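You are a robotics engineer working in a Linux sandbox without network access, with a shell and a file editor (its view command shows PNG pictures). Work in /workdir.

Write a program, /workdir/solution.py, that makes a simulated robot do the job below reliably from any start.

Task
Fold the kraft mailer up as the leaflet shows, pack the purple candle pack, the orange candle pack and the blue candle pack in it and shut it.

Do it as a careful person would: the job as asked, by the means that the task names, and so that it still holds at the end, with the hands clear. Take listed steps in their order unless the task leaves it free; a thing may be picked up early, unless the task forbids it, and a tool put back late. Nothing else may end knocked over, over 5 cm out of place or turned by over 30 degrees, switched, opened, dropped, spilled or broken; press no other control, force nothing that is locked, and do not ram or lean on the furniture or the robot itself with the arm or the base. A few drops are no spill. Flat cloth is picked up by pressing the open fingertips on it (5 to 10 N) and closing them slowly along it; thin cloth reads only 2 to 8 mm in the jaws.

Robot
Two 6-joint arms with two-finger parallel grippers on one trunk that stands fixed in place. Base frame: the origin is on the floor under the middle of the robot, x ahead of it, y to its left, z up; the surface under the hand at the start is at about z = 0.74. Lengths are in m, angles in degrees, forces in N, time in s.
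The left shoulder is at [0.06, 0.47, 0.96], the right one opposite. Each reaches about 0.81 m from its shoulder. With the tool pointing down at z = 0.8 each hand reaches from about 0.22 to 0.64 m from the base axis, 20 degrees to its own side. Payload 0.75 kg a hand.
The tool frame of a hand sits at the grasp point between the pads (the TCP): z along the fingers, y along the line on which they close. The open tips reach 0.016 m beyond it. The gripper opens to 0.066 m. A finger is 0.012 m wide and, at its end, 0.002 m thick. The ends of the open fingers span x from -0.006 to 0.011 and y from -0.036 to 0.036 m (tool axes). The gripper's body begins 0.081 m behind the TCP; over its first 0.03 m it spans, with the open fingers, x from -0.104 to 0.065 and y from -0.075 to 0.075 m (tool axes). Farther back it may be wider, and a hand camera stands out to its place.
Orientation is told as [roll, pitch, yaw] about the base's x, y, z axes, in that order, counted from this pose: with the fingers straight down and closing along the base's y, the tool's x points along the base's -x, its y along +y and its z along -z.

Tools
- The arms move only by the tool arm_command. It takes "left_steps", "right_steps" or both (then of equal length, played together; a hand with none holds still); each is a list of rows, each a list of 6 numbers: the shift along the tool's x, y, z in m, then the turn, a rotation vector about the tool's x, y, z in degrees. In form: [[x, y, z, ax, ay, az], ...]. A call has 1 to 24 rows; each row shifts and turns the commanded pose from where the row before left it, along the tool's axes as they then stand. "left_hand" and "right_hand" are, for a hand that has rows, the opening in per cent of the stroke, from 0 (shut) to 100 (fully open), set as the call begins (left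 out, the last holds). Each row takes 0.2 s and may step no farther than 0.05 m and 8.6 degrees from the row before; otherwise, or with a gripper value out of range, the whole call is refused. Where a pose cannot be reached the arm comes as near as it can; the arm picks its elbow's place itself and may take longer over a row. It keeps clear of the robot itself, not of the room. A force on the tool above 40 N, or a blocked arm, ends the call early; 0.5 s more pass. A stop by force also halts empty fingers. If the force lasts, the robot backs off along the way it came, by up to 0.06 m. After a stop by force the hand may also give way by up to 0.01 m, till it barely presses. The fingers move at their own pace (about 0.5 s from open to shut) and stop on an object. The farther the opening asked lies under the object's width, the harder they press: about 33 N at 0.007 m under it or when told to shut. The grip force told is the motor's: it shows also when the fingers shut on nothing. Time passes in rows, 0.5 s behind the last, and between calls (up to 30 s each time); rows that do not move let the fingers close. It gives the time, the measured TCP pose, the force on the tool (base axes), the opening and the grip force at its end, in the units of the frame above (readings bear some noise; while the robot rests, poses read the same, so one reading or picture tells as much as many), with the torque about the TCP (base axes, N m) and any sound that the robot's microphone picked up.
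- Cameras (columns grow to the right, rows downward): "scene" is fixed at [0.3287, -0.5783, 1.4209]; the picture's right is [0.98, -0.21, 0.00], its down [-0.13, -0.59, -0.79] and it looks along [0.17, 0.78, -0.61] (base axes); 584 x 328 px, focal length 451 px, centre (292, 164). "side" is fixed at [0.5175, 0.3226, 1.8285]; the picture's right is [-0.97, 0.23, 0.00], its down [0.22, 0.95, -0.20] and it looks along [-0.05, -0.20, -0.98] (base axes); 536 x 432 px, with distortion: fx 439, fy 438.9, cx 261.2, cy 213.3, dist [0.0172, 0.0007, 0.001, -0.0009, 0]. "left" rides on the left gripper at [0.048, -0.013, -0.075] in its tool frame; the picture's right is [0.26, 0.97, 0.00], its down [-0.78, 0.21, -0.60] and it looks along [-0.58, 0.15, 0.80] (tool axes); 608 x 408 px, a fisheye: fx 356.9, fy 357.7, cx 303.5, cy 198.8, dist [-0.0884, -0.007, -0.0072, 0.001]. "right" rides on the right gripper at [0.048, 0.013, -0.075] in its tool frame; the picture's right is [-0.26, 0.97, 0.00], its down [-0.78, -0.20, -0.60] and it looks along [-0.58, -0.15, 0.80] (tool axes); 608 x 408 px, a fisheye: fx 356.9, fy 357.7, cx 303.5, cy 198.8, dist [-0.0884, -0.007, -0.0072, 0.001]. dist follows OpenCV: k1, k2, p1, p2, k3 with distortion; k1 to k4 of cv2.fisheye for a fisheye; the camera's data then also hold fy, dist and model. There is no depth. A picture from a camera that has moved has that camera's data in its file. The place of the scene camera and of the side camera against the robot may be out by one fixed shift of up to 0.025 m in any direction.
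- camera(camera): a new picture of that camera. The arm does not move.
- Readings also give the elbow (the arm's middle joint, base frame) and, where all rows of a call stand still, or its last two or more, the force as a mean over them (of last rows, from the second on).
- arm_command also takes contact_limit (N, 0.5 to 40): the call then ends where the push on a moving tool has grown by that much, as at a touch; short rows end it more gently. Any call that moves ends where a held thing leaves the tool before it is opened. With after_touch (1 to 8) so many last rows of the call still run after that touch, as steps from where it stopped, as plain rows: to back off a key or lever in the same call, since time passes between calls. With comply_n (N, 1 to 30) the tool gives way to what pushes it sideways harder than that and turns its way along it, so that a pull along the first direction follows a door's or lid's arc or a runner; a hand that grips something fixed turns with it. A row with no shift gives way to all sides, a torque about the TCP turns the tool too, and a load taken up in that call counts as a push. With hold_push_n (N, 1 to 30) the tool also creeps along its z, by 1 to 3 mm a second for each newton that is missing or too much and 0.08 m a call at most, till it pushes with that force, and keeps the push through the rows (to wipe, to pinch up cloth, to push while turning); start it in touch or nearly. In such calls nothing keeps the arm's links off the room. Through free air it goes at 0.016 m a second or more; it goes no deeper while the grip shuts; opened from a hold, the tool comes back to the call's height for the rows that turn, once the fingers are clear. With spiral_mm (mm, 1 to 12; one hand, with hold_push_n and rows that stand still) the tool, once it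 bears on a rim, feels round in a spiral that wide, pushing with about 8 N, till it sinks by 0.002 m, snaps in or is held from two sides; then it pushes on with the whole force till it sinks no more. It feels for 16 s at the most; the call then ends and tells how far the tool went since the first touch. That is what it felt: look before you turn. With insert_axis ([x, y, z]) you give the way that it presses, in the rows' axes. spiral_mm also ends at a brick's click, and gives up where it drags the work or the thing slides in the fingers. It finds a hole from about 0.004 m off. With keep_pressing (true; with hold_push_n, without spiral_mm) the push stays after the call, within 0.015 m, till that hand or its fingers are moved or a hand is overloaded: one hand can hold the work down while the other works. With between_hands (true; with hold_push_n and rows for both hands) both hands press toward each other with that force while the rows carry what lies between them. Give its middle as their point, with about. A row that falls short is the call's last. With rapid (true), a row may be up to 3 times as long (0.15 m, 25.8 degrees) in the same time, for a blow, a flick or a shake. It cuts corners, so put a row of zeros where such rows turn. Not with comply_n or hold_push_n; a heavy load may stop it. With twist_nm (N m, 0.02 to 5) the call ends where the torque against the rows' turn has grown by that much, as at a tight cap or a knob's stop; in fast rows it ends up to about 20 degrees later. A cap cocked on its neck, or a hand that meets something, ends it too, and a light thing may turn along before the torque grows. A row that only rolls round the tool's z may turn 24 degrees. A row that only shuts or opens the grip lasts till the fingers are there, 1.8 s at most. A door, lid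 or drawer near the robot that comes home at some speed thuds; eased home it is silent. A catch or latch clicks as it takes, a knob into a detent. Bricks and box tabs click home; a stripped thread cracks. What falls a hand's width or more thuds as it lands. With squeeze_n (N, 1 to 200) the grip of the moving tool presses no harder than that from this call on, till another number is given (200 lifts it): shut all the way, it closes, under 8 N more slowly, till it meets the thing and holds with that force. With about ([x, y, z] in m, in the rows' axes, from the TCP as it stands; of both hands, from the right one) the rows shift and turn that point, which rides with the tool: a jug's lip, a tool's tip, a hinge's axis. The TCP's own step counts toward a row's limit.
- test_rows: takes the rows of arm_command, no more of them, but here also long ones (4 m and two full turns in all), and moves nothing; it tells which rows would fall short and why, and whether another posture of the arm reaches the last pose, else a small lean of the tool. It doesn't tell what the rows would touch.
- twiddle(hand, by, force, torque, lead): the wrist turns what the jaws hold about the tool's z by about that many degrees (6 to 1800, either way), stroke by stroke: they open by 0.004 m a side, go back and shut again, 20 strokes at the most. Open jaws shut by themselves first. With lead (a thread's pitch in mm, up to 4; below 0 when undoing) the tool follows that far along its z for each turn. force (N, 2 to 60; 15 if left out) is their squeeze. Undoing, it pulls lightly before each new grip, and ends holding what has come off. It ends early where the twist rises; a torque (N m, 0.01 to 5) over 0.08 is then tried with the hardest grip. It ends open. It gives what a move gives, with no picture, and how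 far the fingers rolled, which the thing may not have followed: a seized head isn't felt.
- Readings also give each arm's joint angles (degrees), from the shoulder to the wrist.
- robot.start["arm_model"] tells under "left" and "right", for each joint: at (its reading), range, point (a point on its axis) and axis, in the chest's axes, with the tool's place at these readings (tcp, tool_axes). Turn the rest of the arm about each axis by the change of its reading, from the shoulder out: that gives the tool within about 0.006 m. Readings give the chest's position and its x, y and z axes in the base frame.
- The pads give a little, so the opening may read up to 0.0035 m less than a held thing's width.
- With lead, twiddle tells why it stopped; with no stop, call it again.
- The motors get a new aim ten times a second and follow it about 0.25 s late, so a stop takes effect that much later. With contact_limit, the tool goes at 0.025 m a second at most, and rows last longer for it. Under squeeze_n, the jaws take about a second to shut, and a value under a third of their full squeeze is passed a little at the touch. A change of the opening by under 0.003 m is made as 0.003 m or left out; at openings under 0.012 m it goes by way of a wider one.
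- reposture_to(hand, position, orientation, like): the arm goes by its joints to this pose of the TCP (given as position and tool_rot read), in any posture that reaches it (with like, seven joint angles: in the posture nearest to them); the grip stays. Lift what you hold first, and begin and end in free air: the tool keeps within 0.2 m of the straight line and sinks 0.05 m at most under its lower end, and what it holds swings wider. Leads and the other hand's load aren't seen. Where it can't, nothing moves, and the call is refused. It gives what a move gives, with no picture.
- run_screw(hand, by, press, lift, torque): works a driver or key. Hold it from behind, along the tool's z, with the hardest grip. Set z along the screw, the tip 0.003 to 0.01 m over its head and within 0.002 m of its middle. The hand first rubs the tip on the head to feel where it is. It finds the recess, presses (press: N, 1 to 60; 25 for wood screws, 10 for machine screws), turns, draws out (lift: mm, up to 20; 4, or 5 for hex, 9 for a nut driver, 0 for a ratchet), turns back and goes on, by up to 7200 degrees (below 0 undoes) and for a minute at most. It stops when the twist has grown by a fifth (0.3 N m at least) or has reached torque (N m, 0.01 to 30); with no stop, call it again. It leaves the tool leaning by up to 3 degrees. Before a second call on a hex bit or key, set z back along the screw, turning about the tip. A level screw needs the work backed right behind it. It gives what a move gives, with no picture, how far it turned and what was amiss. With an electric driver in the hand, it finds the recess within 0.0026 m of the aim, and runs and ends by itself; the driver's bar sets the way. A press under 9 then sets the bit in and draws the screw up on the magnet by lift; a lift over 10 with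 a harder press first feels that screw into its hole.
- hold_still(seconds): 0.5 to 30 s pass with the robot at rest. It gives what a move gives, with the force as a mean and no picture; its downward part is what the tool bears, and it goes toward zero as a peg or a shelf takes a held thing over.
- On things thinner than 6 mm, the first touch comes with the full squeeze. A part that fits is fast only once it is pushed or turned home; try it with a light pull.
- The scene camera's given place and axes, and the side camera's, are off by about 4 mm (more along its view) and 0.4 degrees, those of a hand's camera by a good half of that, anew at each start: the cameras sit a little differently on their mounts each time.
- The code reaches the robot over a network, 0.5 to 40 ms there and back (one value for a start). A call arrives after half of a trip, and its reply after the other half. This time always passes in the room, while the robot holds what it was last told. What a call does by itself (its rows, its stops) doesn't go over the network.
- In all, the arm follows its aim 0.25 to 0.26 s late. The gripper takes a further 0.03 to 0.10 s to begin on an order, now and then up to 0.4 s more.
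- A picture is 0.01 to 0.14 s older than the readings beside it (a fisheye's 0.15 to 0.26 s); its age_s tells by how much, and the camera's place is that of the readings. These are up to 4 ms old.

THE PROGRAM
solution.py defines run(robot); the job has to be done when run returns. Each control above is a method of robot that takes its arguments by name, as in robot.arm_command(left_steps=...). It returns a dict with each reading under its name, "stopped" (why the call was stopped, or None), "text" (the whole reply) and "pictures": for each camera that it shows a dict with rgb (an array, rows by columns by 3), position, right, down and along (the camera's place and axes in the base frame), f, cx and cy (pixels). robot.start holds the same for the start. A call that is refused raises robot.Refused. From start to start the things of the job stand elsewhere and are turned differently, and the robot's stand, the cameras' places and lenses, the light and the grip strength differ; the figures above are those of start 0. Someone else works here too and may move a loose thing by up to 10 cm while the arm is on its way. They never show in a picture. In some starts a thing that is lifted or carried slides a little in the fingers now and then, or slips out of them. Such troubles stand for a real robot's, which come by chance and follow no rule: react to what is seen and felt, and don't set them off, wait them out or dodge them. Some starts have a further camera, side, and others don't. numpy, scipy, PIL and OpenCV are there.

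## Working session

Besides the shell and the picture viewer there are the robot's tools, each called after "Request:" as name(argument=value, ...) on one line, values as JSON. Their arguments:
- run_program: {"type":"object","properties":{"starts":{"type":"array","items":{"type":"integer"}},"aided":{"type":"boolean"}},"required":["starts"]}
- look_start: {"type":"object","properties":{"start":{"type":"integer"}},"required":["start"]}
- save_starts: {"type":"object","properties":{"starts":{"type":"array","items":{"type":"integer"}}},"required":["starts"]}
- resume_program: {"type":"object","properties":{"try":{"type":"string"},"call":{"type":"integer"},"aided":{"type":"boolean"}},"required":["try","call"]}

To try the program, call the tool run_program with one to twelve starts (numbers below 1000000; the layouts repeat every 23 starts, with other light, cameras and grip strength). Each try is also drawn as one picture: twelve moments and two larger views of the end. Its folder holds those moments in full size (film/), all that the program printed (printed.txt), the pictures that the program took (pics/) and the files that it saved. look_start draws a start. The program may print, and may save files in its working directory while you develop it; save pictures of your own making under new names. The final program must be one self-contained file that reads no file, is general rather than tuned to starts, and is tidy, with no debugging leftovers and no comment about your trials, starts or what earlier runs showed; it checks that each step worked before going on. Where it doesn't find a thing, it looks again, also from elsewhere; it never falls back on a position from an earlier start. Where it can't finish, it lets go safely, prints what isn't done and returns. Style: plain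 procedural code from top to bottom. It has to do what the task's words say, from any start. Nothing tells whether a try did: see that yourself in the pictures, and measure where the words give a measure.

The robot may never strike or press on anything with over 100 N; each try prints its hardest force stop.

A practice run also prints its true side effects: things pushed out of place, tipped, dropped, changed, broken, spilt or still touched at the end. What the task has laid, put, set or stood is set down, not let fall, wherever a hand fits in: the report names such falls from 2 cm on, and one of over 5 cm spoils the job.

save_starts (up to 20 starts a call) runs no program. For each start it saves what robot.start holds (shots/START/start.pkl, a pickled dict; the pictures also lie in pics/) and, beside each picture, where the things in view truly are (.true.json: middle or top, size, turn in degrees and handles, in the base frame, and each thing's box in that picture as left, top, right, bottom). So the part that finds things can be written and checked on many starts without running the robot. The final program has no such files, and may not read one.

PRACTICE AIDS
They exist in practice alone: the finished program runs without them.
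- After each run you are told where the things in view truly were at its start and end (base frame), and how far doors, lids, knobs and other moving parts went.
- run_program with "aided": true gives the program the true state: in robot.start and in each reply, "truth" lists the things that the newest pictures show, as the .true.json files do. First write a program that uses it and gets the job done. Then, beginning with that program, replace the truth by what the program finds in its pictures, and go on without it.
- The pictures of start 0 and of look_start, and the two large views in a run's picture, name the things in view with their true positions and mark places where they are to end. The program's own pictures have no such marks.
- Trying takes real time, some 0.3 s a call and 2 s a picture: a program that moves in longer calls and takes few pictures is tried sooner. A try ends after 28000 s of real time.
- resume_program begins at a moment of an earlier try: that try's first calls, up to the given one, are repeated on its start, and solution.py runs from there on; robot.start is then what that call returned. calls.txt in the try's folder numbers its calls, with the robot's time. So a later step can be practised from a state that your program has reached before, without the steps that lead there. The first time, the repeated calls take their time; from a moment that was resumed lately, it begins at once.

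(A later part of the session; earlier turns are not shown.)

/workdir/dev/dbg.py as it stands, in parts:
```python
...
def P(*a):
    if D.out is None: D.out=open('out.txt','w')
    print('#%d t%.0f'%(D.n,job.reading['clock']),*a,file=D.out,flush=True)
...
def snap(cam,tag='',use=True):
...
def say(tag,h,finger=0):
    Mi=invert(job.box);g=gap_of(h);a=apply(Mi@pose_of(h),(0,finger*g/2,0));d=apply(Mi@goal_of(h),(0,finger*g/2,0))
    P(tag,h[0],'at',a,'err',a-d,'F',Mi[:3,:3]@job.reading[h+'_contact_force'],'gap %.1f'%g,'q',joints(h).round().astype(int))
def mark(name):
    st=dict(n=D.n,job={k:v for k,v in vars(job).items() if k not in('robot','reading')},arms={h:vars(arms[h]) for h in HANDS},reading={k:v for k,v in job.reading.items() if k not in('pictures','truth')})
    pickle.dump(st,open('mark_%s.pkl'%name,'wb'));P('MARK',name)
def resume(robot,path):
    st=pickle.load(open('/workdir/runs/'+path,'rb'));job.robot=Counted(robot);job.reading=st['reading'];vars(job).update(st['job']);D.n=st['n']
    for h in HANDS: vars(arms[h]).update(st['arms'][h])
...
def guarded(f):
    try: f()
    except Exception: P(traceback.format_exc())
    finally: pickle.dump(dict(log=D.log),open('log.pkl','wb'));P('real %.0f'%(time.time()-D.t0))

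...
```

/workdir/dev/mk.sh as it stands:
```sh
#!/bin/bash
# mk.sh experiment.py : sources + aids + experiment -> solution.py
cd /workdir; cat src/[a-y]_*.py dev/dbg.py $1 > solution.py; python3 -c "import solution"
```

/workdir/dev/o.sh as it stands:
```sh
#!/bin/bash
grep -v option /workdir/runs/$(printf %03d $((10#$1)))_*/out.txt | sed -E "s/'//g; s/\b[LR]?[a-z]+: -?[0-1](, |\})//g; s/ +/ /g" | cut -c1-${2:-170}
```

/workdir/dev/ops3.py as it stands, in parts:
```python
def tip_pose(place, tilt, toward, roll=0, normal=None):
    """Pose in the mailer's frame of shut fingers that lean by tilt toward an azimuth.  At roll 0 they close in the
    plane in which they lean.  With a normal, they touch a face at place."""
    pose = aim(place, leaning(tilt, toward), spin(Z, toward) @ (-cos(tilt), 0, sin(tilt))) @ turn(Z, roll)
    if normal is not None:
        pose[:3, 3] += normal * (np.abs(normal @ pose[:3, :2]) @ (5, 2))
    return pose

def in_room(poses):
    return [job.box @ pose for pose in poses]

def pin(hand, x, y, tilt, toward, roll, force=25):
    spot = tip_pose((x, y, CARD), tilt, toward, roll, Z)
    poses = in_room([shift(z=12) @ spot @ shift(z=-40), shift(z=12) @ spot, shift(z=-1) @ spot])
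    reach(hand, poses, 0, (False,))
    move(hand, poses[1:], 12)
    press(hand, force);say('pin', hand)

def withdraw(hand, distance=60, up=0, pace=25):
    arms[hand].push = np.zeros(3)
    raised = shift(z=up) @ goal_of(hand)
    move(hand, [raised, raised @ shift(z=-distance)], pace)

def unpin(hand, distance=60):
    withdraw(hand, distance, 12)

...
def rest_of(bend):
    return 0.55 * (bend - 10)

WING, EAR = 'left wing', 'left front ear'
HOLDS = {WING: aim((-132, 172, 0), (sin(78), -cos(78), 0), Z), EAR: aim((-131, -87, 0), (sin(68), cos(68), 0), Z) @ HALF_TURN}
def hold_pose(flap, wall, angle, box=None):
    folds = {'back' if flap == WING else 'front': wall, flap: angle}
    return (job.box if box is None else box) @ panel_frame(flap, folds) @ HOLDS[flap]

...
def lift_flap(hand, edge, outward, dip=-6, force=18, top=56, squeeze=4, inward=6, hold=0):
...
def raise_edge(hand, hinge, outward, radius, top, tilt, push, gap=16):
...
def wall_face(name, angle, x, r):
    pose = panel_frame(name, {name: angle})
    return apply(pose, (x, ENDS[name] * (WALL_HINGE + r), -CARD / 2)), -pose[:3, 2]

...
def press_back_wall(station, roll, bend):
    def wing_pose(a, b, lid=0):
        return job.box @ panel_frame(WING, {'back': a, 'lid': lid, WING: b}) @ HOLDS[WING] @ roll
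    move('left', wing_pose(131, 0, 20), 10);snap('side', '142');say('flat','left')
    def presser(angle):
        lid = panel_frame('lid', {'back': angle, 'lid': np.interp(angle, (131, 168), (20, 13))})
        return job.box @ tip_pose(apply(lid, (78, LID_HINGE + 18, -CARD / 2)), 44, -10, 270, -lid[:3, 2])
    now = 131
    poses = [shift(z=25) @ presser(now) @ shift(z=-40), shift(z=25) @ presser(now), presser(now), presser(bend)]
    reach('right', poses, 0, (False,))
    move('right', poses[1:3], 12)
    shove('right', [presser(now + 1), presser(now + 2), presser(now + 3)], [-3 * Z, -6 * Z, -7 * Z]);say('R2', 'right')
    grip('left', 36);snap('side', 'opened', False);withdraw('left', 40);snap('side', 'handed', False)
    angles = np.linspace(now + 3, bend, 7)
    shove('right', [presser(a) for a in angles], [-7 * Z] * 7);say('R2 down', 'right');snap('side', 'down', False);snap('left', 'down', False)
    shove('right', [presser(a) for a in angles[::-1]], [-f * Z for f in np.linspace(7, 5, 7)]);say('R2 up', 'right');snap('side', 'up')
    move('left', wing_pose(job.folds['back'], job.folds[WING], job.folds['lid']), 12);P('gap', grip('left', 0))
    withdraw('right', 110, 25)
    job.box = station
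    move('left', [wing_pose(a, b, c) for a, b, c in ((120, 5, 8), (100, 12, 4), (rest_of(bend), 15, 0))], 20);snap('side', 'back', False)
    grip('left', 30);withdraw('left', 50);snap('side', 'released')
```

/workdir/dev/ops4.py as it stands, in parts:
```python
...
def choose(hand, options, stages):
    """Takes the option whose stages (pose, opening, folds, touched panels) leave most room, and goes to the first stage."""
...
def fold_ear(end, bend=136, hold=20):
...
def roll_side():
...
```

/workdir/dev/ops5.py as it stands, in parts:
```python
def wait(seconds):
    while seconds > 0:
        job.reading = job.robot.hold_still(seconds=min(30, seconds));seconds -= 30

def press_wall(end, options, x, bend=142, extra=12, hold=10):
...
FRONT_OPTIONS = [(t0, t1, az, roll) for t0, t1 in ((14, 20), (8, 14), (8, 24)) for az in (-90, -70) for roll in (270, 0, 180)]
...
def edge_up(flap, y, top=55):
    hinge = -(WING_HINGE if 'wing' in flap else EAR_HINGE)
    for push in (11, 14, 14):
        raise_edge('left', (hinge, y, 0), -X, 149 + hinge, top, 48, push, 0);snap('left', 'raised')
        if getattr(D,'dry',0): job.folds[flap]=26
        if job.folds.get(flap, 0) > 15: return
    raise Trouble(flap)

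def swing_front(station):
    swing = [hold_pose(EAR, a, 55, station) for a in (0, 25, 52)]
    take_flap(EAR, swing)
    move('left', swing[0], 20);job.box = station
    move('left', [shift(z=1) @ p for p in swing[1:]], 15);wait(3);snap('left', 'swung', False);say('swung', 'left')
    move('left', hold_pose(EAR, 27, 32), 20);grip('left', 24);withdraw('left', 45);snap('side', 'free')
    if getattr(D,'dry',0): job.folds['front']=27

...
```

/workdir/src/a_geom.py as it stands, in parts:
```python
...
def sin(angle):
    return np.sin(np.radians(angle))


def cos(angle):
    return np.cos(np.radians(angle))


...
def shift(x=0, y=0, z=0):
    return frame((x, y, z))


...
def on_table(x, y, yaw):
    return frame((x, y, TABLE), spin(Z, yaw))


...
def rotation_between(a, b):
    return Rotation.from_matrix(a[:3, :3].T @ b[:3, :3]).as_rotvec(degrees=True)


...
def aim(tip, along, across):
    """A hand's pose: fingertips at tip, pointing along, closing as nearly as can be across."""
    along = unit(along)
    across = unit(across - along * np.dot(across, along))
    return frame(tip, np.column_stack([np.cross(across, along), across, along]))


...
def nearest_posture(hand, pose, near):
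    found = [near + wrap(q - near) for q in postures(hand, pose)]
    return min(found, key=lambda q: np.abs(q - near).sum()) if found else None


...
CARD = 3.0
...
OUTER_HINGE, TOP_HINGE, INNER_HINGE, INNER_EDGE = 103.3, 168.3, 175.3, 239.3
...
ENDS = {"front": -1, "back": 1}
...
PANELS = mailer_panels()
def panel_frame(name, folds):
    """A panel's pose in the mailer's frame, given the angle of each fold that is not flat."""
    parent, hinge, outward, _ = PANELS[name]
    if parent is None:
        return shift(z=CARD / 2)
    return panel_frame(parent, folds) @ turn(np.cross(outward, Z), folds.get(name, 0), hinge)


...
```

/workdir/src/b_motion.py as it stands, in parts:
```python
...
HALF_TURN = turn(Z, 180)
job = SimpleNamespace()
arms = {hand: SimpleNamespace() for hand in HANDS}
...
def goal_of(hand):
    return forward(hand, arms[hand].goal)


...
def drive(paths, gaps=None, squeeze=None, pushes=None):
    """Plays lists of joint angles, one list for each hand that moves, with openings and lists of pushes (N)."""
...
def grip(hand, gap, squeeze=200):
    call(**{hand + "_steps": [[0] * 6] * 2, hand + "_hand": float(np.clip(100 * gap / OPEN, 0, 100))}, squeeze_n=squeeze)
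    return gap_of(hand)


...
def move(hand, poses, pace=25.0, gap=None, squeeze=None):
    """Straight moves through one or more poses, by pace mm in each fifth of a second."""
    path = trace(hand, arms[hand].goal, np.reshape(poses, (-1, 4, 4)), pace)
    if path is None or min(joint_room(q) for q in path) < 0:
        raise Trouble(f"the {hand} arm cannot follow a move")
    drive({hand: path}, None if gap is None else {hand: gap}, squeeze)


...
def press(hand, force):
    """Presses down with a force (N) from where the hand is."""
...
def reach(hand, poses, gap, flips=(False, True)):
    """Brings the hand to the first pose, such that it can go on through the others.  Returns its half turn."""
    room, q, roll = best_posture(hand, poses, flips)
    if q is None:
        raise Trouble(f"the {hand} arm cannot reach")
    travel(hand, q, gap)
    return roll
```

```bash
cd /workdir && cat >> dev/ops5.py <<'EOF'

def crease_back(roll, force=18, bend=143, hold=10):
    wing_pose = lambda a, lid: job.box @ panel_frame(WING, {'back': a, 'lid': lid}) @ HOLDS[WING] @ roll
    move('left', wing_pose(131, 0), 10);snap('side', '131');say('flat', 'left')
    def presser(angle):
        place, normal = wall_face('back', angle, 70, 56)
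        return job.box @ tip_pose(place, 44, -10, 270, normal)
    poses = [shift(z=25) @ presser(131) @ shift(z=-40), shift(z=25) @ presser(131), presser(131), presser(bend)]
    reach('right', poses, 0, (False,))
    move('right', poses[1:3], 12)
    angles = np.linspace(131, bend, 6)
    down = job.box[:3, :3] @ -wall_face('back', 160, 0, 0)[1]
    def both(angles, forces):
        paths = {'left': [nearest_posture('left', wing_pose(a, (131 - a)), arms['left'].goal) for a in angles],
                 'right': [nearest_posture('right', presser(a), arms['right'].goal) for a in angles]}
        drive(paths, pushes={'right': [down * f for f in forces]})
    both(angles, np.linspace(2, force, 6));say('pressed', 'right');say('pressed', 'left');snap('side', 'pressed', False)
    wait(hold);snap('side', 'held', False)
    both(angles[::-1], np.linspace(force, 0, 6))
    withdraw('right', 110, 25)
    move('left', [wing_pose(a, 0) for a in (115, 100, 90)], 20);snap('side', 'back', False)
    grip('left', 30);withdraw('left', 50);snap('side', 'released')

def nudge(end, to=94):
    e, now = ENDS[end], job.folds[end]
    def pushing(angle, option):
        place, normal = wall_face(end, angle, -88, 45)
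        return tip_pose(place, *option, normal)
    def stages(option):
        start = pushing(now - 14, option)
        return [(start @ shift(z=-45), 0, job.folds, ()), (start, 0, job.folds, (end,)), (pushing(to, option), 0, {**job.folds, end: to}, (end,))]
    option = choose('left', [(tilt, 180 - e * az, roll) for tilt in (52, 58) for az in (24, 34, 44) for roll in (270, 90)], stages)
    move('left', job.box @ pushing(now - 14, option), 15)
    move('left', job.box @ pushing(to, option), 5);say('nudge', 'left');snap('side', 'nudged', False)
    move('left', job.box @ pushing(now - 10, option), 8);withdraw('left', 50);snap('side', 'free')
EOF
cat > dev/e13.py <<'EOF'

def run(robot):
    resume(robot,'033_start3/mark_swung.pkl');guarded(go)
def go():
    station=on_table(398,245,-98);job.box=on_table(386,245,-95)
    roll=min((np.eye(4),HALF_TURN),key=lambda r:np.linalg.norm(rotation_between(goal_of('left'),hold_pose(WING,142,0)@r)))
    crease_back(roll);mark('back')
    if getattr(D,'dry',0): job.folds.update(back=86,lid=-3);job.folds[WING]=2
    pin('right',88,-70,44,-15,270,28)
    edge_up(EAR,-78);unpin('right');snap('side')
    swing_front(station);mark('front')
    pin('right', 110, 30, 44, -15, 270)
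    press_wall('front',FRONT_OPTIONS,22);mark('walls')
    unpin('right');pin('right',85,0,44,-15,270)
    fold_ear('back',136,8);nudge('back');fold_ear('front',136,8);nudge('front');mark('ears')
    raise_edge('left',(-172,0,0),-X,INNER_EDGE-172,52,48,11,0);snap('left','raised');mark('raised')
    roll_side()
EOF
dev/mk.sh "dev/ops3.py dev/ops4.py dev/ops5.py dev/e13.py"; python3 dev/dry.py 3 | grep -v "\] *{}"| cut -c1-150 | grep -v " l at \[" | grep -v "(.*, -[79]0, " | tail -50
```

```text
#61 t87 pressed r at [70.  12.8 39.9] err [0. 0. 0.] F [-9.6  4.4 -2.7] gap 0.0 q [ 60  64  45  22  30 -31]
#71 t105 MARK back
#76 t113 pin r at [ 88.  -70.    5.5] err [ 0. -0. -0.] F [-9.6  4.4 -2.7] gap 0.0 q [68 57 68  6 11 -8]
#94 t138 flap gap 0.0
#103 t150 MARK front
#108 t157 pin r at [110.   30.    5.5] err [ 0.  0. -0.] F [-9.8  3.9 -2.7] gap 0.0 q [ 58  61  60  22  17 -28]
#119 t182 MARK walls
#125 t191 pin r at [85.   0.   5.5] err [-0.  0.  0.] F [-9.8  3.9 -2.7] gap 0.0 q [ 61  63  54  12  19 -15]
#125 t191   option (52, 200, 270) card 3 arm 19
#125 t191   option (52, 194, 270) card 3 arm 19
#125 t191   option (52, 186, 262) card 4 arm 17
#126 t192 reposture left
#136 t212   option (52, 156, 270) card -3 arm 10
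#136 t212   option (52, 146, 270) card 1 arm 12
#136 t212   option (52, 136, 270) card 2 arm 4
#136 t212   option (52, 136, 90) card 4 arm 3
#136 t212   option (58, 136, 270) card 4 arm -inf
#136 t212   option (58, 136, 90) card 4 arm -inf
#137 t213 reposture left
#145 t221   option (52, 200, 270) card -1 arm 20
#145 t221   option (52, 200, 262) card 0 arm 18
#145 t221   option (52, 194, 270) card 3 arm 20
#145 t221   option (52, 194, 262) card 4 arm 18
#145 t221   option (52, 186, 270) card 8 arm 20
#145 t221   option (52, 186, 262) card 9 arm 18
#146 t222 reposture left
#156 t242   option (52, 204, 270) card 1 arm 32
#156 t242   option (52, 214, 270) card 3 arm 23
#156 t242   option (52, 224, 270) card 4 arm 16
#163 t248 MARK ears
#175 t264 MARK raised
#176 t264 reposture left
#178 t269 camera toward [ 0.  -1.  -0.3]
#189 t277 MARK carried
#197 t283 MARK straddled
#199 t283 MARK shut
#202 t284 real 13
```

Request:
resume_program(try="033_start3", call=56, aided=true)

```text
start 3: the program ran to its end; ended at 159 s after 57 calls; force stops 0; side effects: mailer front is still touched; picture: runs/043_start3/film.png
truly, at the start (base frame, m): kraft mailer middle [0.362, 0.038, 0.741], turned -51.0 degrees; candle pack middle [0.321, -0.263, 0.787], turned -179.0 degrees; kraft mailer inside top [0.365, 0.041, 0.743], turned -51.0 degrees; candle pack middle [0.322, -0.327, 0.787], turned -179.0 degrees; candle pack middle [0.324, -0.391, 0.787], turned -179.0 degrees; kraft mailer front wall middle [0.295, -0.016, 0.741], turned to 0.0 degrees (shut 90.0, open 0.0); order rack middle [0.322, -0.327, 0.756], turned -179.0 degrees; kraft mailer left front ear middle [0.218, 0.08, 0.741], turned to -0.0 degrees (shut 90.0, open 0.0); kraft mailer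 right front ear middle [0.374, -0.112, 0.741], turned to -0.0 degrees (shut 90.0, open 0.0); kraft mailer left outer wall middle [0.277, 0.144, 0.741], turned to -0.0 degrees (shut 90.0, open 0.0); red t-shirt middle [0.67, -0.457, 0.767], its own corners (two of the hem, then the upper outer ends) [[0.644, -0.534, 0.745], [0.567, -0.38, 0.745], [0.695, -0.393, 0.745], [0.683, -0.478, 0.745]], the middle of its top edge [0.697, -0.39, 0.746], 19% lying open; kraft mailer right outer wall middle [0.448, -0.067, 0.741], turned to -0.0 degrees (shut 90.0, open 0.0); kraft mailer back wall middle [0.43, 0.093, 0.741], turned to -0.0 degrees (shut 90.0, open 0.0); kraft mailer left wall top middle [0.254, 0.171, 0.741], turned to -0.0 degrees (shut 90.0, open 0.0); plastic tray middle [0.65, -0.47, 0.758], turned -90.0 degrees; kraft mailer left back ear middle [0.35, 0.188, 0.741], turned to 0.0 degrees (shut 90.0, open 0.0)
truly, at the end (base frame, m): kraft mailer middle [0.386, 0.237, 0.742], turned -80.0 degrees; candle pack middle [0.321, -0.263, 0.787], turned -179.0 degrees; kraft mailer inside top [0.39, 0.238, 0.743], turned -80.0 degrees; candle pack middle [0.322, -0.327, 0.787], turned -179.0 degrees; candle pack middle [0.324, -0.391, 0.787], turned -179.0 degrees; kraft mailer right front ear middle [0.323, 0.1, 0.742], turned to 1.4 degrees (shut 90.0, open 0.0); kraft mailer right outer wall middle [0.409, 0.103, 0.742], turned to 0.4 degrees (shut 90.0, open 0.0); kraft mailer left front ear middle [0.281, 0.344, 0.742], turned to -0.0 degrees (shut 90.0, open 0.0); kraft mailer right wall top middle [0.415, 0.068, 0.742], turned to 0.1 degrees (shut 90.0, open 0.0); kraft mailer front wall middle [0.301, 0.222, 0.742], turned to 0.0 degrees (shut 90.0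, open 0.0); kraft mailer left wall top middle [0.356, 0.406, 0.742], turned to 0.9 degrees (shut 90.0, open 0.0); kraft mailer left inner wall middle [0.35, 0.441, 0.742], turned to 0.3 degrees (shut 90.0, open 0.0); kraft mailer left outer wall middle [0.363, 0.371, 0.742], turned to -0.0 degrees (shut 90.0, open 0.0); kraft mailer right inner wall middle [0.421, 0.033, 0.742], turned to 0.0 degrees (shut 90.0, open 0.0); kraft mailer right back ear middle [0.468, 0.126, 0.772], turned to -0.6 degrees (shut 90.0, open 0.0); kraft mailer left back ear middle [0.425, 0.37, 0.772], turned to -1.2 degrees (shut 90.0, open 0.0)
truly, parts that move: kraft mailer front wall turns from 90 (shut) to 0 (open) degrees: 0 at the start, 0 to 0.9 on the way, 0 at the end; kraft mailer left front ear turns from 90 (shut) to 0 (open) degrees: -0 at the start, -0 to 1.3 on the way, -0 at the end; kraft mailer right front ear turns from 90 (shut) to 0 (open) degrees: -0 at the start, -0 to 1.4 on the way, 1.4 at the end; kraft mailer left outer wall turns from 90 (shut) to 0 (open) degrees: -0 at the start, -0 to 2 on the way, -0 at the end; kraft mailer right outer wall turns from 90 (shut) to 0 (open) degrees: -0 at the start, -0.2 to 1.6 on the way, 0.4 at the end; kraft mailer back wall turns from 90 (shut) to 0 (open) degrees: -0 at the start, -0 to 128 on the way, 76.9 at the end; kraft mailer left wall top turns from 90 (shut) to 0 (open) degrees: -0 at the start, -0 to 1.2 on the way, 0.9 at the end; kraft mailer left back ear turns from 90 (shut) to 0 (open) degrees: 0 at the start, -2.2 to 0.1 on the way, -1.2 at the end
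```

```bash
cd /workdir && dev/o.sh 43 170 | sed -E 's/ q \[.*//'
```

```text
#58 t82 [0] 131 side ([0.376, 0.243, 0.742], -94.0, 1) {ba: 124, li: 6}
#58 t82 flat l at [-134.9 -13.5 93.2] err [ 0.2 -2.2 2.7] F [ 0.8 -3.4 -3.2] gap 1.7
#61 t88 pressed r at [ 75.9 -19. 7. ] err [ 5.9 -31.8 -32.8] F [-0.8 1.6 5.4] gap 0.0
#61 t88 pressed l at [-132.7 -30.8 85. ] err [-0.7 1.9 4.3] F [0.9 3.4 6.3] gap 2.0
#62 t88 [1] pressed side ([0.389, 0.246, 0.741], -84.0, 0) {Lwi: -4, Rwi: -38, ba: 135, li: -2}
#64 t98 [2] held side ([0.389, 0.246, 0.741], -84.0, 0) {Lwi: -4, Rwi: -39, ba: 135, li: -2}
#68 t104 [3] back side ([0.389, 0.234, 0.744], -82.0, 2) {Lwi: -11, Rwi: -27, li: 2, Rou: 2, ba: 88}
#71 t107 [4] released side ([0.388, 0.234, 0.741], -82.0, 0) {Rwi: -27, ba: 77, 
#71 t107 MARK back
#74 t113 pin r at [ 87.3 -69.4 6.8] err [-0.7 0.6 1.4] F [ 3.4 -1.9 28.6] gap 0.0
#82 t124 down l at [-156.9 -79.4 -1.4] err [-0.9 -1.4 -0.4] F [ 0.9 -0. 6.3] gap 0.0
#83 t125 in l at [-148.1 -77.6 -1.3] err [-4.1 0.4 -0.3] F [-18.3 2.8 1.1] gap 0.0
#84 t129 arc l at [-126.8 -82.9 37.4] err [ 2.8 -4.9 -0.6] F [-2. 3.2 -6.4] gap 0.0
#85 t129 [5] arc left ([0.388, 0.236, 0.742], -81.0, 0) {ba: 77}
#88 t131 [6] raised left ([0.388, 0.236, 0.742], -81.0, 0) {ba: 77}
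#93 t136 down l at [-155.9 -81.1 -1.5] err [ 0.1 -3.1 -0.5] F [-0. -2.7 9. ] gap 0.0
#94 t138 in l at [-147.1 -79.6 -1.3] err [-3.1 -1.6 -0.3] F [-17.3 2.1 4.2] gap 0.0
#95 t142 arc l at [-125.8 -84.7 35.8] err [ 3.1 -6.7 -1.5] F [-2.7 4.5 -7.1] gap 0.0
#96 t142 [7] arc left ([0.387, 0.237, 0.742], -81.0, 0) {ba: 76}
#99 t144 [8] raised left ([0.387, 0.237, 0.742], -81.0, 0) {ba: 76}
#107 t152 down l at [-157.1 -81.1 -1.3] err [-1.1 -3.1 -0.3] F [ 0.7 -2.4 7.6] gap 0.0
#108 t153 in l at [-145.9 -80.3 -1.2] err [-1.9 -2.3 -0.2] F [-17.6 1.9 4.9] gap 0.0
#109 t157 arc l at [-125.6 -84. 34.2] err [ 2.5 -6. -2.1] F [-1.6 4.7 -6.3] gap 0.0
#110 t157 [9] arc left ([0.386, 0.237, 0.742], -80.0, 0) {ba: 76}
#113 t159 [10] raised left ([0.386, 0.237, 0.742], -80.0, 0) {ba: 76}
#113 t159 Traceback (most recent call last):
 File "solution.py", line 638, in guarded
 try: f()
 ~^^
 File "solution.py", line 1035, in go
 edge_up(EAR,-78);unpin(right);snap(side)
 ~~~~~~~^^^^^^^^^
 File "solution.py", line 960, in edge_up
 raise Trouble(flap)
<run_path>.Trouble: left front ear

#113 t159 real 135
```

```bash
cd /workdir && python3 - <<'EOF'
s=open('/workdir/dev/ops3.py').read()
s=s.replace("say('R2 down', 'right');snap('side', 'down', False);snap('left', 'down', False)","say('R2 down', 'right');wait(9);snap('side', 'down', False)")
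s=s.replace("(100, 12, 4), (rest_of(bend), 15, 0))","(100, 12, 4), (91, 15, 0))")
open('/workdir/dev/ops3.py','w').write(s)
s=open('/workdir/dev/e13.py').read()
s=s.replace("crease_back(roll);mark('back')","press_back_wall(on_table(386,245,-95),roll,168);mark('back')")
s=s.replace("""    pin('right',88,-70,44,-15,270,28)
    edge_up(EAR,-78);unpin('right');snap('side')
""","""    pin('right',88,-70,44,-15,270,28)
    try: edge_up(EAR,-78);unpin('right');snap('side')
    except Trouble:
        unpin('right');snap('side')
        for _ in range(3):
            lift_flap('left', (-149, -81, 0), -X);snap('side')
            if job.folds.get(EAR, 0) > 15: break
        else: raise
""")
open('/workdir/dev/e13.py','w').write(s)
s=open('/workdir/dev/ops5.py').read()
s=s.replace("""    for push in (11, 14, 14):
        raise_edge('left', (hinge, y, 0), -X, 149 + hinge, top, 48, push, 0)""","""    for push, tilt in ((9, 28), (9, 45)):
        raise_edge('left', (hinge, y, 0), -X, 149 + hinge, top, tilt, push, 20)""")
open('/workdir/dev/ops5.py','w').write(s)
EOF
dev/mk.sh "dev/ops3.py dev/ops4.py dev/ops5.py dev/e13.py"; python3 dev/dry.py 3 | grep -E "MARK|Trouble|real"
```

```text
#78 t110 MARK back
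#109 t151 MARK front
#125 t183 MARK walls
#169 t250 MARK ears
#181 t265 MARK raised
#195 t279 MARK carried
#203 t284 MARK straddled
#205 t285 MARK shut
#208 t286 real 13
```

Request:
resume_program(try="033_start3", call=56, aided=true)

```text
start 3: the program ran to its end; ended at 114 s after 22 calls; force stops 0; side effects: none; picture: runs/044_start3/film.png
truly, at the start (base frame, m): kraft mailer middle [0.362, 0.038, 0.741], turned -51.0 degrees; candle pack middle [0.321, -0.263, 0.787], turned -179.0 degrees; kraft mailer inside top [0.365, 0.041, 0.743], turned -51.0 degrees; candle pack middle [0.322, -0.327, 0.787], turned -179.0 degrees; candle pack middle [0.324, -0.391, 0.787], turned -179.0 degrees; kraft mailer front wall middle [0.295, -0.016, 0.741], turned to 0.0 degrees (shut 90.0, open 0.0); order rack middle [0.322, -0.327, 0.756], turned -179.0 degrees; kraft mailer left front ear middle [0.218, 0.08, 0.741], turned to -0.0 degrees (shut 90.0, open 0.0); kraft mailer right front ear middle [0.374, -0.112, 0.741], turned to -0.0 degrees (shut 90.0, open 0.0); kraft mailer left outer wall middle [0.277, 0.144, 0.741], turned to -0.0 degrees (shut 90.0, open 0.0); red t-shirt middle [0.67, -0.457, 0.767], its own corners (two of the hem, then the upper outer ends) [[0.644, -0.534, 0.745], [0.567, -0.38, 0.745], [0.695, -0.393, 0.745], [0.683, -0.478, 0.745]], the middle of its top edge [0.697, -0.39, 0.746], 19% lying open; kraft mailer right outer wall middle [0.448, -0.067, 0.741], turned to -0.0 degrees (shut 90.0, open 0.0); kraft mailer back wall middle [0.43, 0.093, 0.741], turned to -0.0 degrees (shut 90.0, open 0.0); kraft mailer left wall top middle [0.254, 0.171, 0.741], turned to -0.0 degrees (shut 90.0, open 0.0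); plastic tray middle [0.65, -0.47, 0.758], turned -90.0 degrees; kraft mailer left back ear middle [0.35, 0.188, 0.741], turned to 0.0 degrees (shut 90.0, open 0.0)
truly, at the end (base frame, m): kraft mailer middle [0.334, 0.252, 0.741], turned -119.0 degrees; candle pack middle [0.321, -0.263, 0.787], turned -179.0 degrees; kraft mailer inside top [0.337, 0.25, 0.743], turned -119.0 degrees; candle pack middle [0.322, -0.327, 0.787], turned -179.0 degrees; candle pack middle [0.324, -0.391, 0.787], turned -179.0 degrees; kraft mailer right lid wing middle [0.327, 0.123, 0.859], turned to 1.5 degrees (shut 90.0, open 0.0); kraft mailer left lid wing middle [0.437, 0.327, 0.859], turned to 9.7 degrees (shut 90.0, open 0.0); kraft mailer left inner wall middle [0.435, 0.433, 0.742], turned to 0.7 degrees (shut 90.0, open 0.0); kraft mailer left wall top middle [0.418, 0.402, 0.742], turned to 0.8 degrees (shut 90.0, open 0.0); kraft mailer tuck flap middle [0.385, 0.223, 0.94], turned to 0.2 degrees (shut 90.0, open 0.0); kraft mailer left outer wall middle [0.4, 0.371, 0.742], turned to 0.0 degrees (shut 90.0, open 0.0); kraft mailer left back ear middle [0.447, 0.33, 0.772], turned to -12.9 degrees (shut 90.0, open 0.0); kraft mailer right back ear middle [0.325, 0.115, 0.772], turned to -10.1 degrees (shut 90.0, open 0.0); kraft mailer lid middle [0.384, 0.224, 0.859], turned to 1.1 degrees (shut 90.0, open 0.0); kraft mailer left front ear middle [0.32, 0.401, 0.742], turned to 0.4 degrees (shut 90.0, open 0.0); kraft mailer right outer wall middle [0.267, 0.133, 0.741], turned to -0.0 degrees (shut 90.0, open 0.0)
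truly, parts that move: kraft mailer front wall turns from 90 (shut) to 0 (open) degrees: 0 at the start, 0 to 0 on the way, 0 at the end; kraft mailer left front ear turns from 90 (shut) to 0 (open) degrees: -0 at the start, -0 to 0.4 on the way, 0.4 at the end; kraft mailer right front ear turns from 90 (shut) to 0 (open) degrees: -0 at the start, -0 to 1.2 on the way, 1.2 at the end; kraft mailer left outer wall turns from 90 (shut) to 0 (open) degrees: -0 at the start, -1.3 to 0.6 on the way, 0 at the end; kraft mailer right outer wall turns from 90 (shut) to 0 (open) degrees: -0 at the start, -0 to 2.3 on the way, -0 at the end; kraft mailer back wall turns from 90 (shut) to 0 (open) degrees: -0 at the start, -0 to 148.6 on the way, 87.9 at the end; kraft mailer left wall top turns from 90 (shut) to 0 (open) degrees: -0 at the start, -0 to 0.8 on the way, 0.8 at the end; kraft mailer left back ear turns from 90 (shut) to 0 (open) degrees: 0 at the start, -12.9 to 0.1 on the way, -12.9 at the end
```

```bash
cd /workdir && dev/o.sh 44 170 | sed -E 's/ q \[.*//'
```

```text
#58 t82 [0] 142 side ([0.386, 0.241, 0.748], -94.0, 5) {ba: 140, fr: -2, li: 10}
#58 t82 flat l at [-135. -35.8 78.7] err [ 1.6 -2.7 2.5] F [ 2.5 -4.7 6.8] gap 1.7
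#61 t87 R2 r at [82.5 -2.9 53.9] err [ 4.5 1.6 -7.3] F [2.3 0.4 7.2] gap 0.0
#63 t88 [1] opened side ([0.376, 0.242, 0.741], -98.0, 0) {Lwi: 10, ba: 134, 
#65 t90 [2] handed side ([0.374, 0.242, 0.741], -98.0, 0) {Lwi: 10, ba: 134, 
#66 t92 R2 down r at [80.4 -5.7 38.4] err [ 2.4 21.7 18.8] F [ 8. 0.3 19.1] gap 0.0
#68 t101 [3] down side ([0.374, 0.245, 0.741], -99.0, 0) {Rbaea: -29, Lwi: 10, ba: 149, 
#69 t103 R2 up r at [85.4 -6. 48.4] err [ 7.4 -1.6 -12.9] F [ 1.7 -0.8 -5.5] gap 0.0
#70 t103 [4] up side ([0.344, 0.249, 0.741], -111.0, 0) {Rbaea: -10, Rwi: 2, Lwi: 10, ba: 115, 
#72 t107 gap 0.0
#75 t111 [5] back side ([0.334, 0.252, 0.741], -119.0, 0) {Lwi: 10, Rwi: 2, Lbaea: -13, Rbaea: -10, ba: 88, 
#78 t114 [6] released side ([0.334, 0.252, 0.741], -119.0, 0) {Rwi: 2, Lwi: 10, Lbaea: -13, Rbaea: -10, ba: 88, 
#78 t114 MARK back
#78 t114 Traceback (most recent call last):
 File "solution.py", line 638, in guarded
 try: f()
 ~^^
 File "solution.py", line 1034, in go
 pin(right,88,-70,44,-15,270,28)
 ~~~^^^^^^^^^^^^^^^^^^^^^^^^^^^^^^
 File "solution.py", line 660, in pin
 reach(hand, poses, 0, (False,))
 ~~~~~^^^^^^^^^^^^^^^^^^^^^^^^^^
 File "solution.py", line 579, in reach
 raise Trouble(f"the {hand} arm cannot reach")
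<run_path>.Trouble: the right arm cannot reach

#78 t114 real 47
```

```bash
cd /workdir && cat >> dev/ops5.py <<'EOF'

def carry_by_wing(station):
    grasp = lambda box: box @ panel_frame(WING, job.folds) @ aim((-130, 185, 0), (sin(50), -cos(50), 0), Z)
    poses = [grasp(job.box) @ shift(z=-50), grasp(job.box), shift(z=3) @ grasp(job.box), shift(z=3) @ grasp(station), grasp(station)]
    roll = reach('left', poses, 36)
    move('left', poses[1] @ roll, 15);P('gap', grip('left', 0))
    move('left', [p @ roll for p in poses[2:]], 15);job.box = station
    grip('left', 36);withdraw('left', 50);snap('side', 'carried')
EOF
python3 - <<'EOF'
s=open('/workdir/dev/e13.py').read()
a=s.index("    roll=min(");b=s.index("    pin('right',88,-70")
s=s[:a]+"    carry_by_wing(station);mark('back')\n"+s[b:]
s=s.replace("033_start3/mark_swung","044_start3/mark_back").replace(";job.box=on_table(386,245,-95)","").replace("press_wall('front',FRONT_OPTIONS,22)","press_wall('front',FRONT_OPTIONS,22,146,14,12)")
open('/workdir/dev/e13.py','w').write(s)
EOF
dev/mk.sh "dev/ops3.py dev/ops4.py dev/ops5.py dev/e13.py"; python3 dev/dry.py 3 | grep -E "MARK|Trouble|real"
```

```text
#85 t122 MARK back
#117 t168 MARK front
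#133 t202 MARK walls
#177 t269 MARK ears
#189 t285 MARK raised
#203 t298 MARK carried
#211 t304 MARK straddled
#213 t305 MARK shut
#216 t305 real 12
```

Request:
resume_program(try="044_start3", call=78, aided=true)

```text
start 3: the program ran to its end; ended at 124 s after 7 calls; force stops 0; side effects: none; picture: runs/045_start3/film.png
truly, at the start (base frame, m): kraft mailer middle [0.362, 0.038, 0.741], turned -51.0 degrees; candle pack middle [0.321, -0.263, 0.787], turned -179.0 degrees; kraft mailer inside top [0.365, 0.041, 0.743], turned -51.0 degrees; candle pack middle [0.322, -0.327, 0.787], turned -179.0 degrees; candle pack middle [0.324, -0.391, 0.787], turned -179.0 degrees; kraft mailer front wall middle [0.295, -0.016, 0.741], turned to 0.0 degrees (shut 90.0, open 0.0); order rack middle [0.322, -0.327, 0.756], turned -179.0 degrees; kraft mailer left front ear middle [0.218, 0.08, 0.741], turned to -0.0 degrees (shut 90.0, open 0.0); kraft mailer right front ear middle [0.374, -0.112, 0.741], turned to -0.0 degrees (shut 90.0, open 0.0); kraft mailer left outer wall middle [0.277, 0.144, 0.741], turned to -0.0 degrees (shut 90.0, open 0.0); red t-shirt middle [0.67, -0.457, 0.767], its own corners (two of the hem, then the upper outer ends) [[0.644, -0.534, 0.745], [0.567, -0.38, 0.745], [0.695, -0.393, 0.745], [0.683, -0.478, 0.745]], the middle of its top edge [0.697, -0.39, 0.746], 19% lying open; kraft mailer right outer wall middle [0.448, -0.067, 0.741], turned to -0.0 degrees (shut 90.0, open 0.0); kraft mailer back wall middle [0.43, 0.093, 0.741], turned to -0.0 degrees (shut 90.0, open 0.0); kraft mailer left wall top middle [0.254, 0.171, 0.741], turned to -0.0 degrees (shut 90.0, open 0.0); plastic tray middle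 [0.65, -0.47, 0.758], turned -90.0 degrees; kraft mailer left back ear middle [0.35, 0.188, 0.741], turned to 0.0 degrees (shut 90.0, open 0.0)
truly, at the end (base frame, m): kraft mailer middle [0.387, 0.248, 0.741], turned -101.0 degrees; candle pack middle [0.321, -0.263, 0.787], turned -179.0 degrees; kraft mailer inside top [0.391, 0.247, 0.743], turned -101.0 degrees; candle pack middle [0.322, -0.327, 0.787], turned -179.0 degrees; candle pack middle [0.324, -0.391, 0.787], turned -179.0 degrees; kraft mailer left lid wing middle [0.465, 0.351, 0.859], turned to 12.8 degrees (shut 90.0, open 0.0); kraft mailer right lid wing middle [0.427, 0.123, 0.859], turned to 1.5 degrees (shut 90.0, open 0.0); kraft mailer right back ear middle [0.424, 0.116, 0.772], turned to -10.1 degrees (shut 90.0, open 0.0); kraft mailer left inner wall middle [0.426, 0.452, 0.743], turned to 0.7 degrees (shut 90.0, open 0.0); kraft mailer left wall top middle [0.419, 0.417, 0.742], turned to 0.8 degrees (shut 90.0, open 0.0); kraft mailer right wall top middle [0.355, 0.079, 0.742], turned to 0.0 degrees (shut 90.0, open 0.0); kraft mailer left outer wall middle [0.412, 0.382, 0.742], turned to 0.5 degrees (shut 90.0, open 0.0); kraft mailer right inner wall middle [0.349, 0.045, 0.742], turned to -0.0 degrees (shut 90.0, open 0.0); kraft mailer right outer wall middle [0.362, 0.115, 0.742], turned to 0.0 degrees (shut 90.0, open 0.0); kraft mailer tuck flap middle [0.455, 0.236, 0.94], turned to 0.2 degrees (shut 90.0, open 0.0); kraft mailer lid middle [0.449, 0.237, 0.859], turned to 1.0 degrees (shut 90.0, open 0.0)
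truly, parts that move: kraft mailer front wall turns from 90 (shut) to 0 (open) degrees: 0 at the start, 0 to 0 on the way, 0 at the end; kraft mailer left front ear turns from 90 (shut) to 0 (open) degrees: -0 at the start, -0 to 0.4 on the way, 0.4 at the end; kraft mailer right front ear turns from 90 (shut) to 0 (open) degrees: -0 at the start, -0 to 1.2 on the way, 1.2 at the end; kraft mailer left outer wall turns from 90 (shut) to 0 (open) degrees: -0 at the start, -1.3 to 0.6 on the way, 0.5 at the end; kraft mailer right outer wall turns from 90 (shut) to 0 (open) degrees: -0 at the start, -0 to 2.3 on the way, 0 at the end; kraft mailer back wall turns from 90 (shut) to 0 (open) degrees: -0 at the start, -0 to 148.6 on the way, 87.9 at the end; kraft mailer left wall top turns from 90 (shut) to 0 (open) degrees: -0 at the start, -0 to 0.8 on the way, 0.8 at the end; kraft mailer left back ear turns from 90 (shut) to 0 (open) degrees: 0 at the start, -12.9 to 0.1 on the way, -12.9 at the end
```

```bash
cd /workdir && dev/o.sh 45 170 | sed -E 's/ q \[.*//'
```

```text
#81 t119 gap 1.7
#85 t124 [0] carried side ([0.387, 0.248, 0.741], -101.0, 0) {Lwi: 13, Rwi: 2, Rbaea: -10, ba: 85}
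#85 t124 MARK back
#85 t124 Traceback (most recent call last):
 File "solution.py", line 638, in guarded
 try: f()
 ~^^
 File "solution.py", line 1040, in go
 pin(right,88,-70,44,-15,270,28)
 ~~~^^^^^^^^^^^^^^^^^^^^^^^^^^^^^^
 File "solution.py", line 660, in pin
 reach(hand, poses, 0, (False,))
 ~~~~~^^^^^^^^^^^^^^^^^^^^^^^^^^
 File "solution.py", line 579, in reach
 raise Trouble(f"the {hand} arm cannot reach")
<run_path>.Trouble: the right arm cannot reach

#85 t124 real 64
```

```bash
cd /workdir && cat >> dev/ops5.py <<'EOF'

def pin(hand, x, y, tilt=0, toward=0, roll=0, force=25):
    def stages(option):
        spot = tip_pose((x, y, CARD), *option, Z)
        return [(pose, 0, job.folds, tuple(n for n in PANELS if abs(panel_frame(n, job.folds)[2, 2]) > .98)) for pose in (shift(z=12) @ spot @ shift(z=-40), shift(z=12) @ spot, shift(z=-1) @ spot)]
    option = choose(hand, [(t, a, 270) for t in (44, 51, 58) for a in (-15, -2, -28)], stages)
    move(hand, in_room(stage[0] for stage in stages(option)[1:]), 12)
    press(hand, force);say('pin', hand)
EOF
sed -i 's/044_start3\/mark_back/045_start3\/mark_back/; s/    carry_by_wing(station);mark(.back.)//' dev/e13.py
dev/mk.sh "dev/ops3.py dev/ops4.py dev/ops5.py dev/e13.py"; python3 dev/dry.py 3 | grep -E "MARK|Trouble|real|pin"
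```

```text
#90 t132 pin r at [ 88.  -70.    5.5] err [0. 0. 0.] F [-6.   2.3 -1.3] gap 0.0 q [ 67  59  64  26  15 -32]
#117 t170 MARK front
#122 t179 pin r at [110.   30.    5.5] err [-0.  0.  0.] F [-5.9  2.6 -1.3] gap 0.0 q [ 61  60  60 -18  16  22]
#133 t205 MARK walls
#139 t215 pin r at [85.   0.   5.5] err [-0.  0.  0.] F [-5.9  2.6 -1.3] gap 0.0 q [ 61  63  54  12  19 -15]
#177 t275 MARK ears
#189 t291 MARK raised
#203 t304 MARK carried
#211 t310 MARK straddled
#213 t310 MARK shut
#216 t311 real 14
```

Request:
resume_program(try="045_start3", call=85, aided=true)

```text
start 3: the program ran to its end; ended at 330 s after 132 calls; force stops 0; side effects: mailer is still touched; mailer left inner is still touched; picture: runs/046_start3/film.png
truly, at the start (base frame, m): kraft mailer middle [0.362, 0.038, 0.741], turned -51.0 degrees; candle pack middle [0.321, -0.263, 0.787], turned -179.0 degrees; kraft mailer inside top [0.365, 0.041, 0.743], turned -51.0 degrees; candle pack middle [0.322, -0.327, 0.787], turned -179.0 degrees; candle pack middle [0.324, -0.391, 0.787], turned -179.0 degrees; kraft mailer front wall middle [0.295, -0.016, 0.741], turned to 0.0 degrees (shut 90.0, open 0.0); order rack middle [0.322, -0.327, 0.756], turned -179.0 degrees; kraft mailer left front ear middle [0.218, 0.08, 0.741], turned to -0.0 degrees (shut 90.0, open 0.0); kraft mailer right front ear middle [0.374, -0.112, 0.741], turned to -0.0 degrees (shut 90.0, open 0.0); kraft mailer left outer wall middle [0.277, 0.144, 0.741], turned to -0.0 degrees (shut 90.0, open 0.0); red t-shirt middle [0.67, -0.457, 0.767], its own corners (two of the hem, then the upper outer ends) [[0.644, -0.534, 0.745], [0.567, -0.38, 0.745], [0.695, -0.393, 0.745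], [0.683, -0.478, 0.745]], the middle of its top edge [0.697, -0.39, 0.746], 19% lying open; kraft mailer right outer wall middle [0.448, -0.067, 0.741], turned to -0.0 degrees (shut 90.0, open 0.0); kraft mailer back wall middle [0.43, 0.093, 0.741], turned to -0.0 degrees (shut 90.0, open 0.0); kraft mailer left wall top middle [0.254, 0.171, 0.741], turned to -0.0 degrees (shut 90.0, open 0.0); plastic tray middle [0.65, -0.47, 0.758], turned -90.0 degrees; kraft mailer left back ear middle [0.35, 0.188, 0.741], turned to 0.0 degrees (shut 90.0, open 0.0)
truly, at the end (base frame, m): kraft mailer middle [0.408, 0.24, 0.742], turned -104.0 degrees; candle pack middle [0.321, -0.263, 0.787], turned -179.0 degrees; kraft mailer inside top [0.412, 0.239, 0.743], turned -104.0 degrees; candle pack middle [0.322, -0.327, 0.787], turned -179.0 degrees; candle pack middle [0.324, -0.391, 0.787], turned -179.0 degrees; kraft mailer left front ear middle [0.399, 0.345, 0.775], turned to 89.1 degrees (shut 90.0, open 0.0); kraft mailer left outer wall middle [0.433, 0.341, 0.774], turned to 87.9 degrees (shut 90.0, open 0.0); kraft mailer left inner wall middle [0.427, 0.318, 0.782], turned to 69.3 degrees (shut 90.0, open 0.0); kraft mailer left wall top middle [0.432, 0.339, 0.808], turned to 77.9 degrees (shut 90.0, open 0.0); kraft mailer right outer wall middle [0.376, 0.108, 0.742], turned to 0.7 degrees (shut 90.0, open 0.0); kraft mailer right front ear middle [0.323, 0.133, 0.772], turned to -0.8 degrees (shut 90.0, open 0.0); kraft mailer right back ear middle [0.449, 0.103, 0.767], turned to -10.1 degrees (shut 90.0, open 0.0); kraft mailer right wall top middle [0.368, 0.073, 0.742], turned to 1.1 degrees (shut 90.0, open 0.0); kraft mailer front wall middle [0.352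, 0.253, 0.774], turned to 83.6 degrees (shut 90.0, open 0.0); kraft mailer left back ear middle [0.508, 0.343, 0.767], turned to -11.7 degrees (shut 90.0, open 0.0); kraft mailer back wall middle [0.475, 0.224, 0.771], turned to 62.7 degrees (shut 90.0, open 0.0)
truly, parts that move: kraft mailer front wall turns from 90 (shut) to 0 (open) degrees: 0 at the start, 0 to 140.2 on the way, 83.6 at the end; kraft mailer left front ear turns from 90 (shut) to 0 (open) degrees: -0 at the start, -9.2 to 139.9 on the way, 89.1 at the end; kraft mailer right front ear turns from 90 (shut) to 0 (open) degrees: -0 at the start, -7.9 to 1.2 on the way, -0.8 at the end; kraft mailer left outer wall turns from 90 (shut) to 0 (open) degrees: -0 at the start, -0 to 89 on the way, 87.9 at the end; kraft mailer right outer wall turns from 90 (shut) to 0 (open) degrees: -0 at the start, -0 to 0.8 on the way, 0.7 at the end; kraft mailer back wall turns from 90 (shut) to 0 (open) degrees: -0 at the start, -0 to 95.1 on the way, 62.7 at the end; kraft mailer left wall top turns from 90 (shut) to 0 (open) degrees: -0 at the start, -0 to 87.9 on the way, 77.9 at the end; kraft mailer left back ear turns from 90 (shut) to 0 (open) degrees: 0 at the start, -24.5 to 0 on the way, -11.7 at the end
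```

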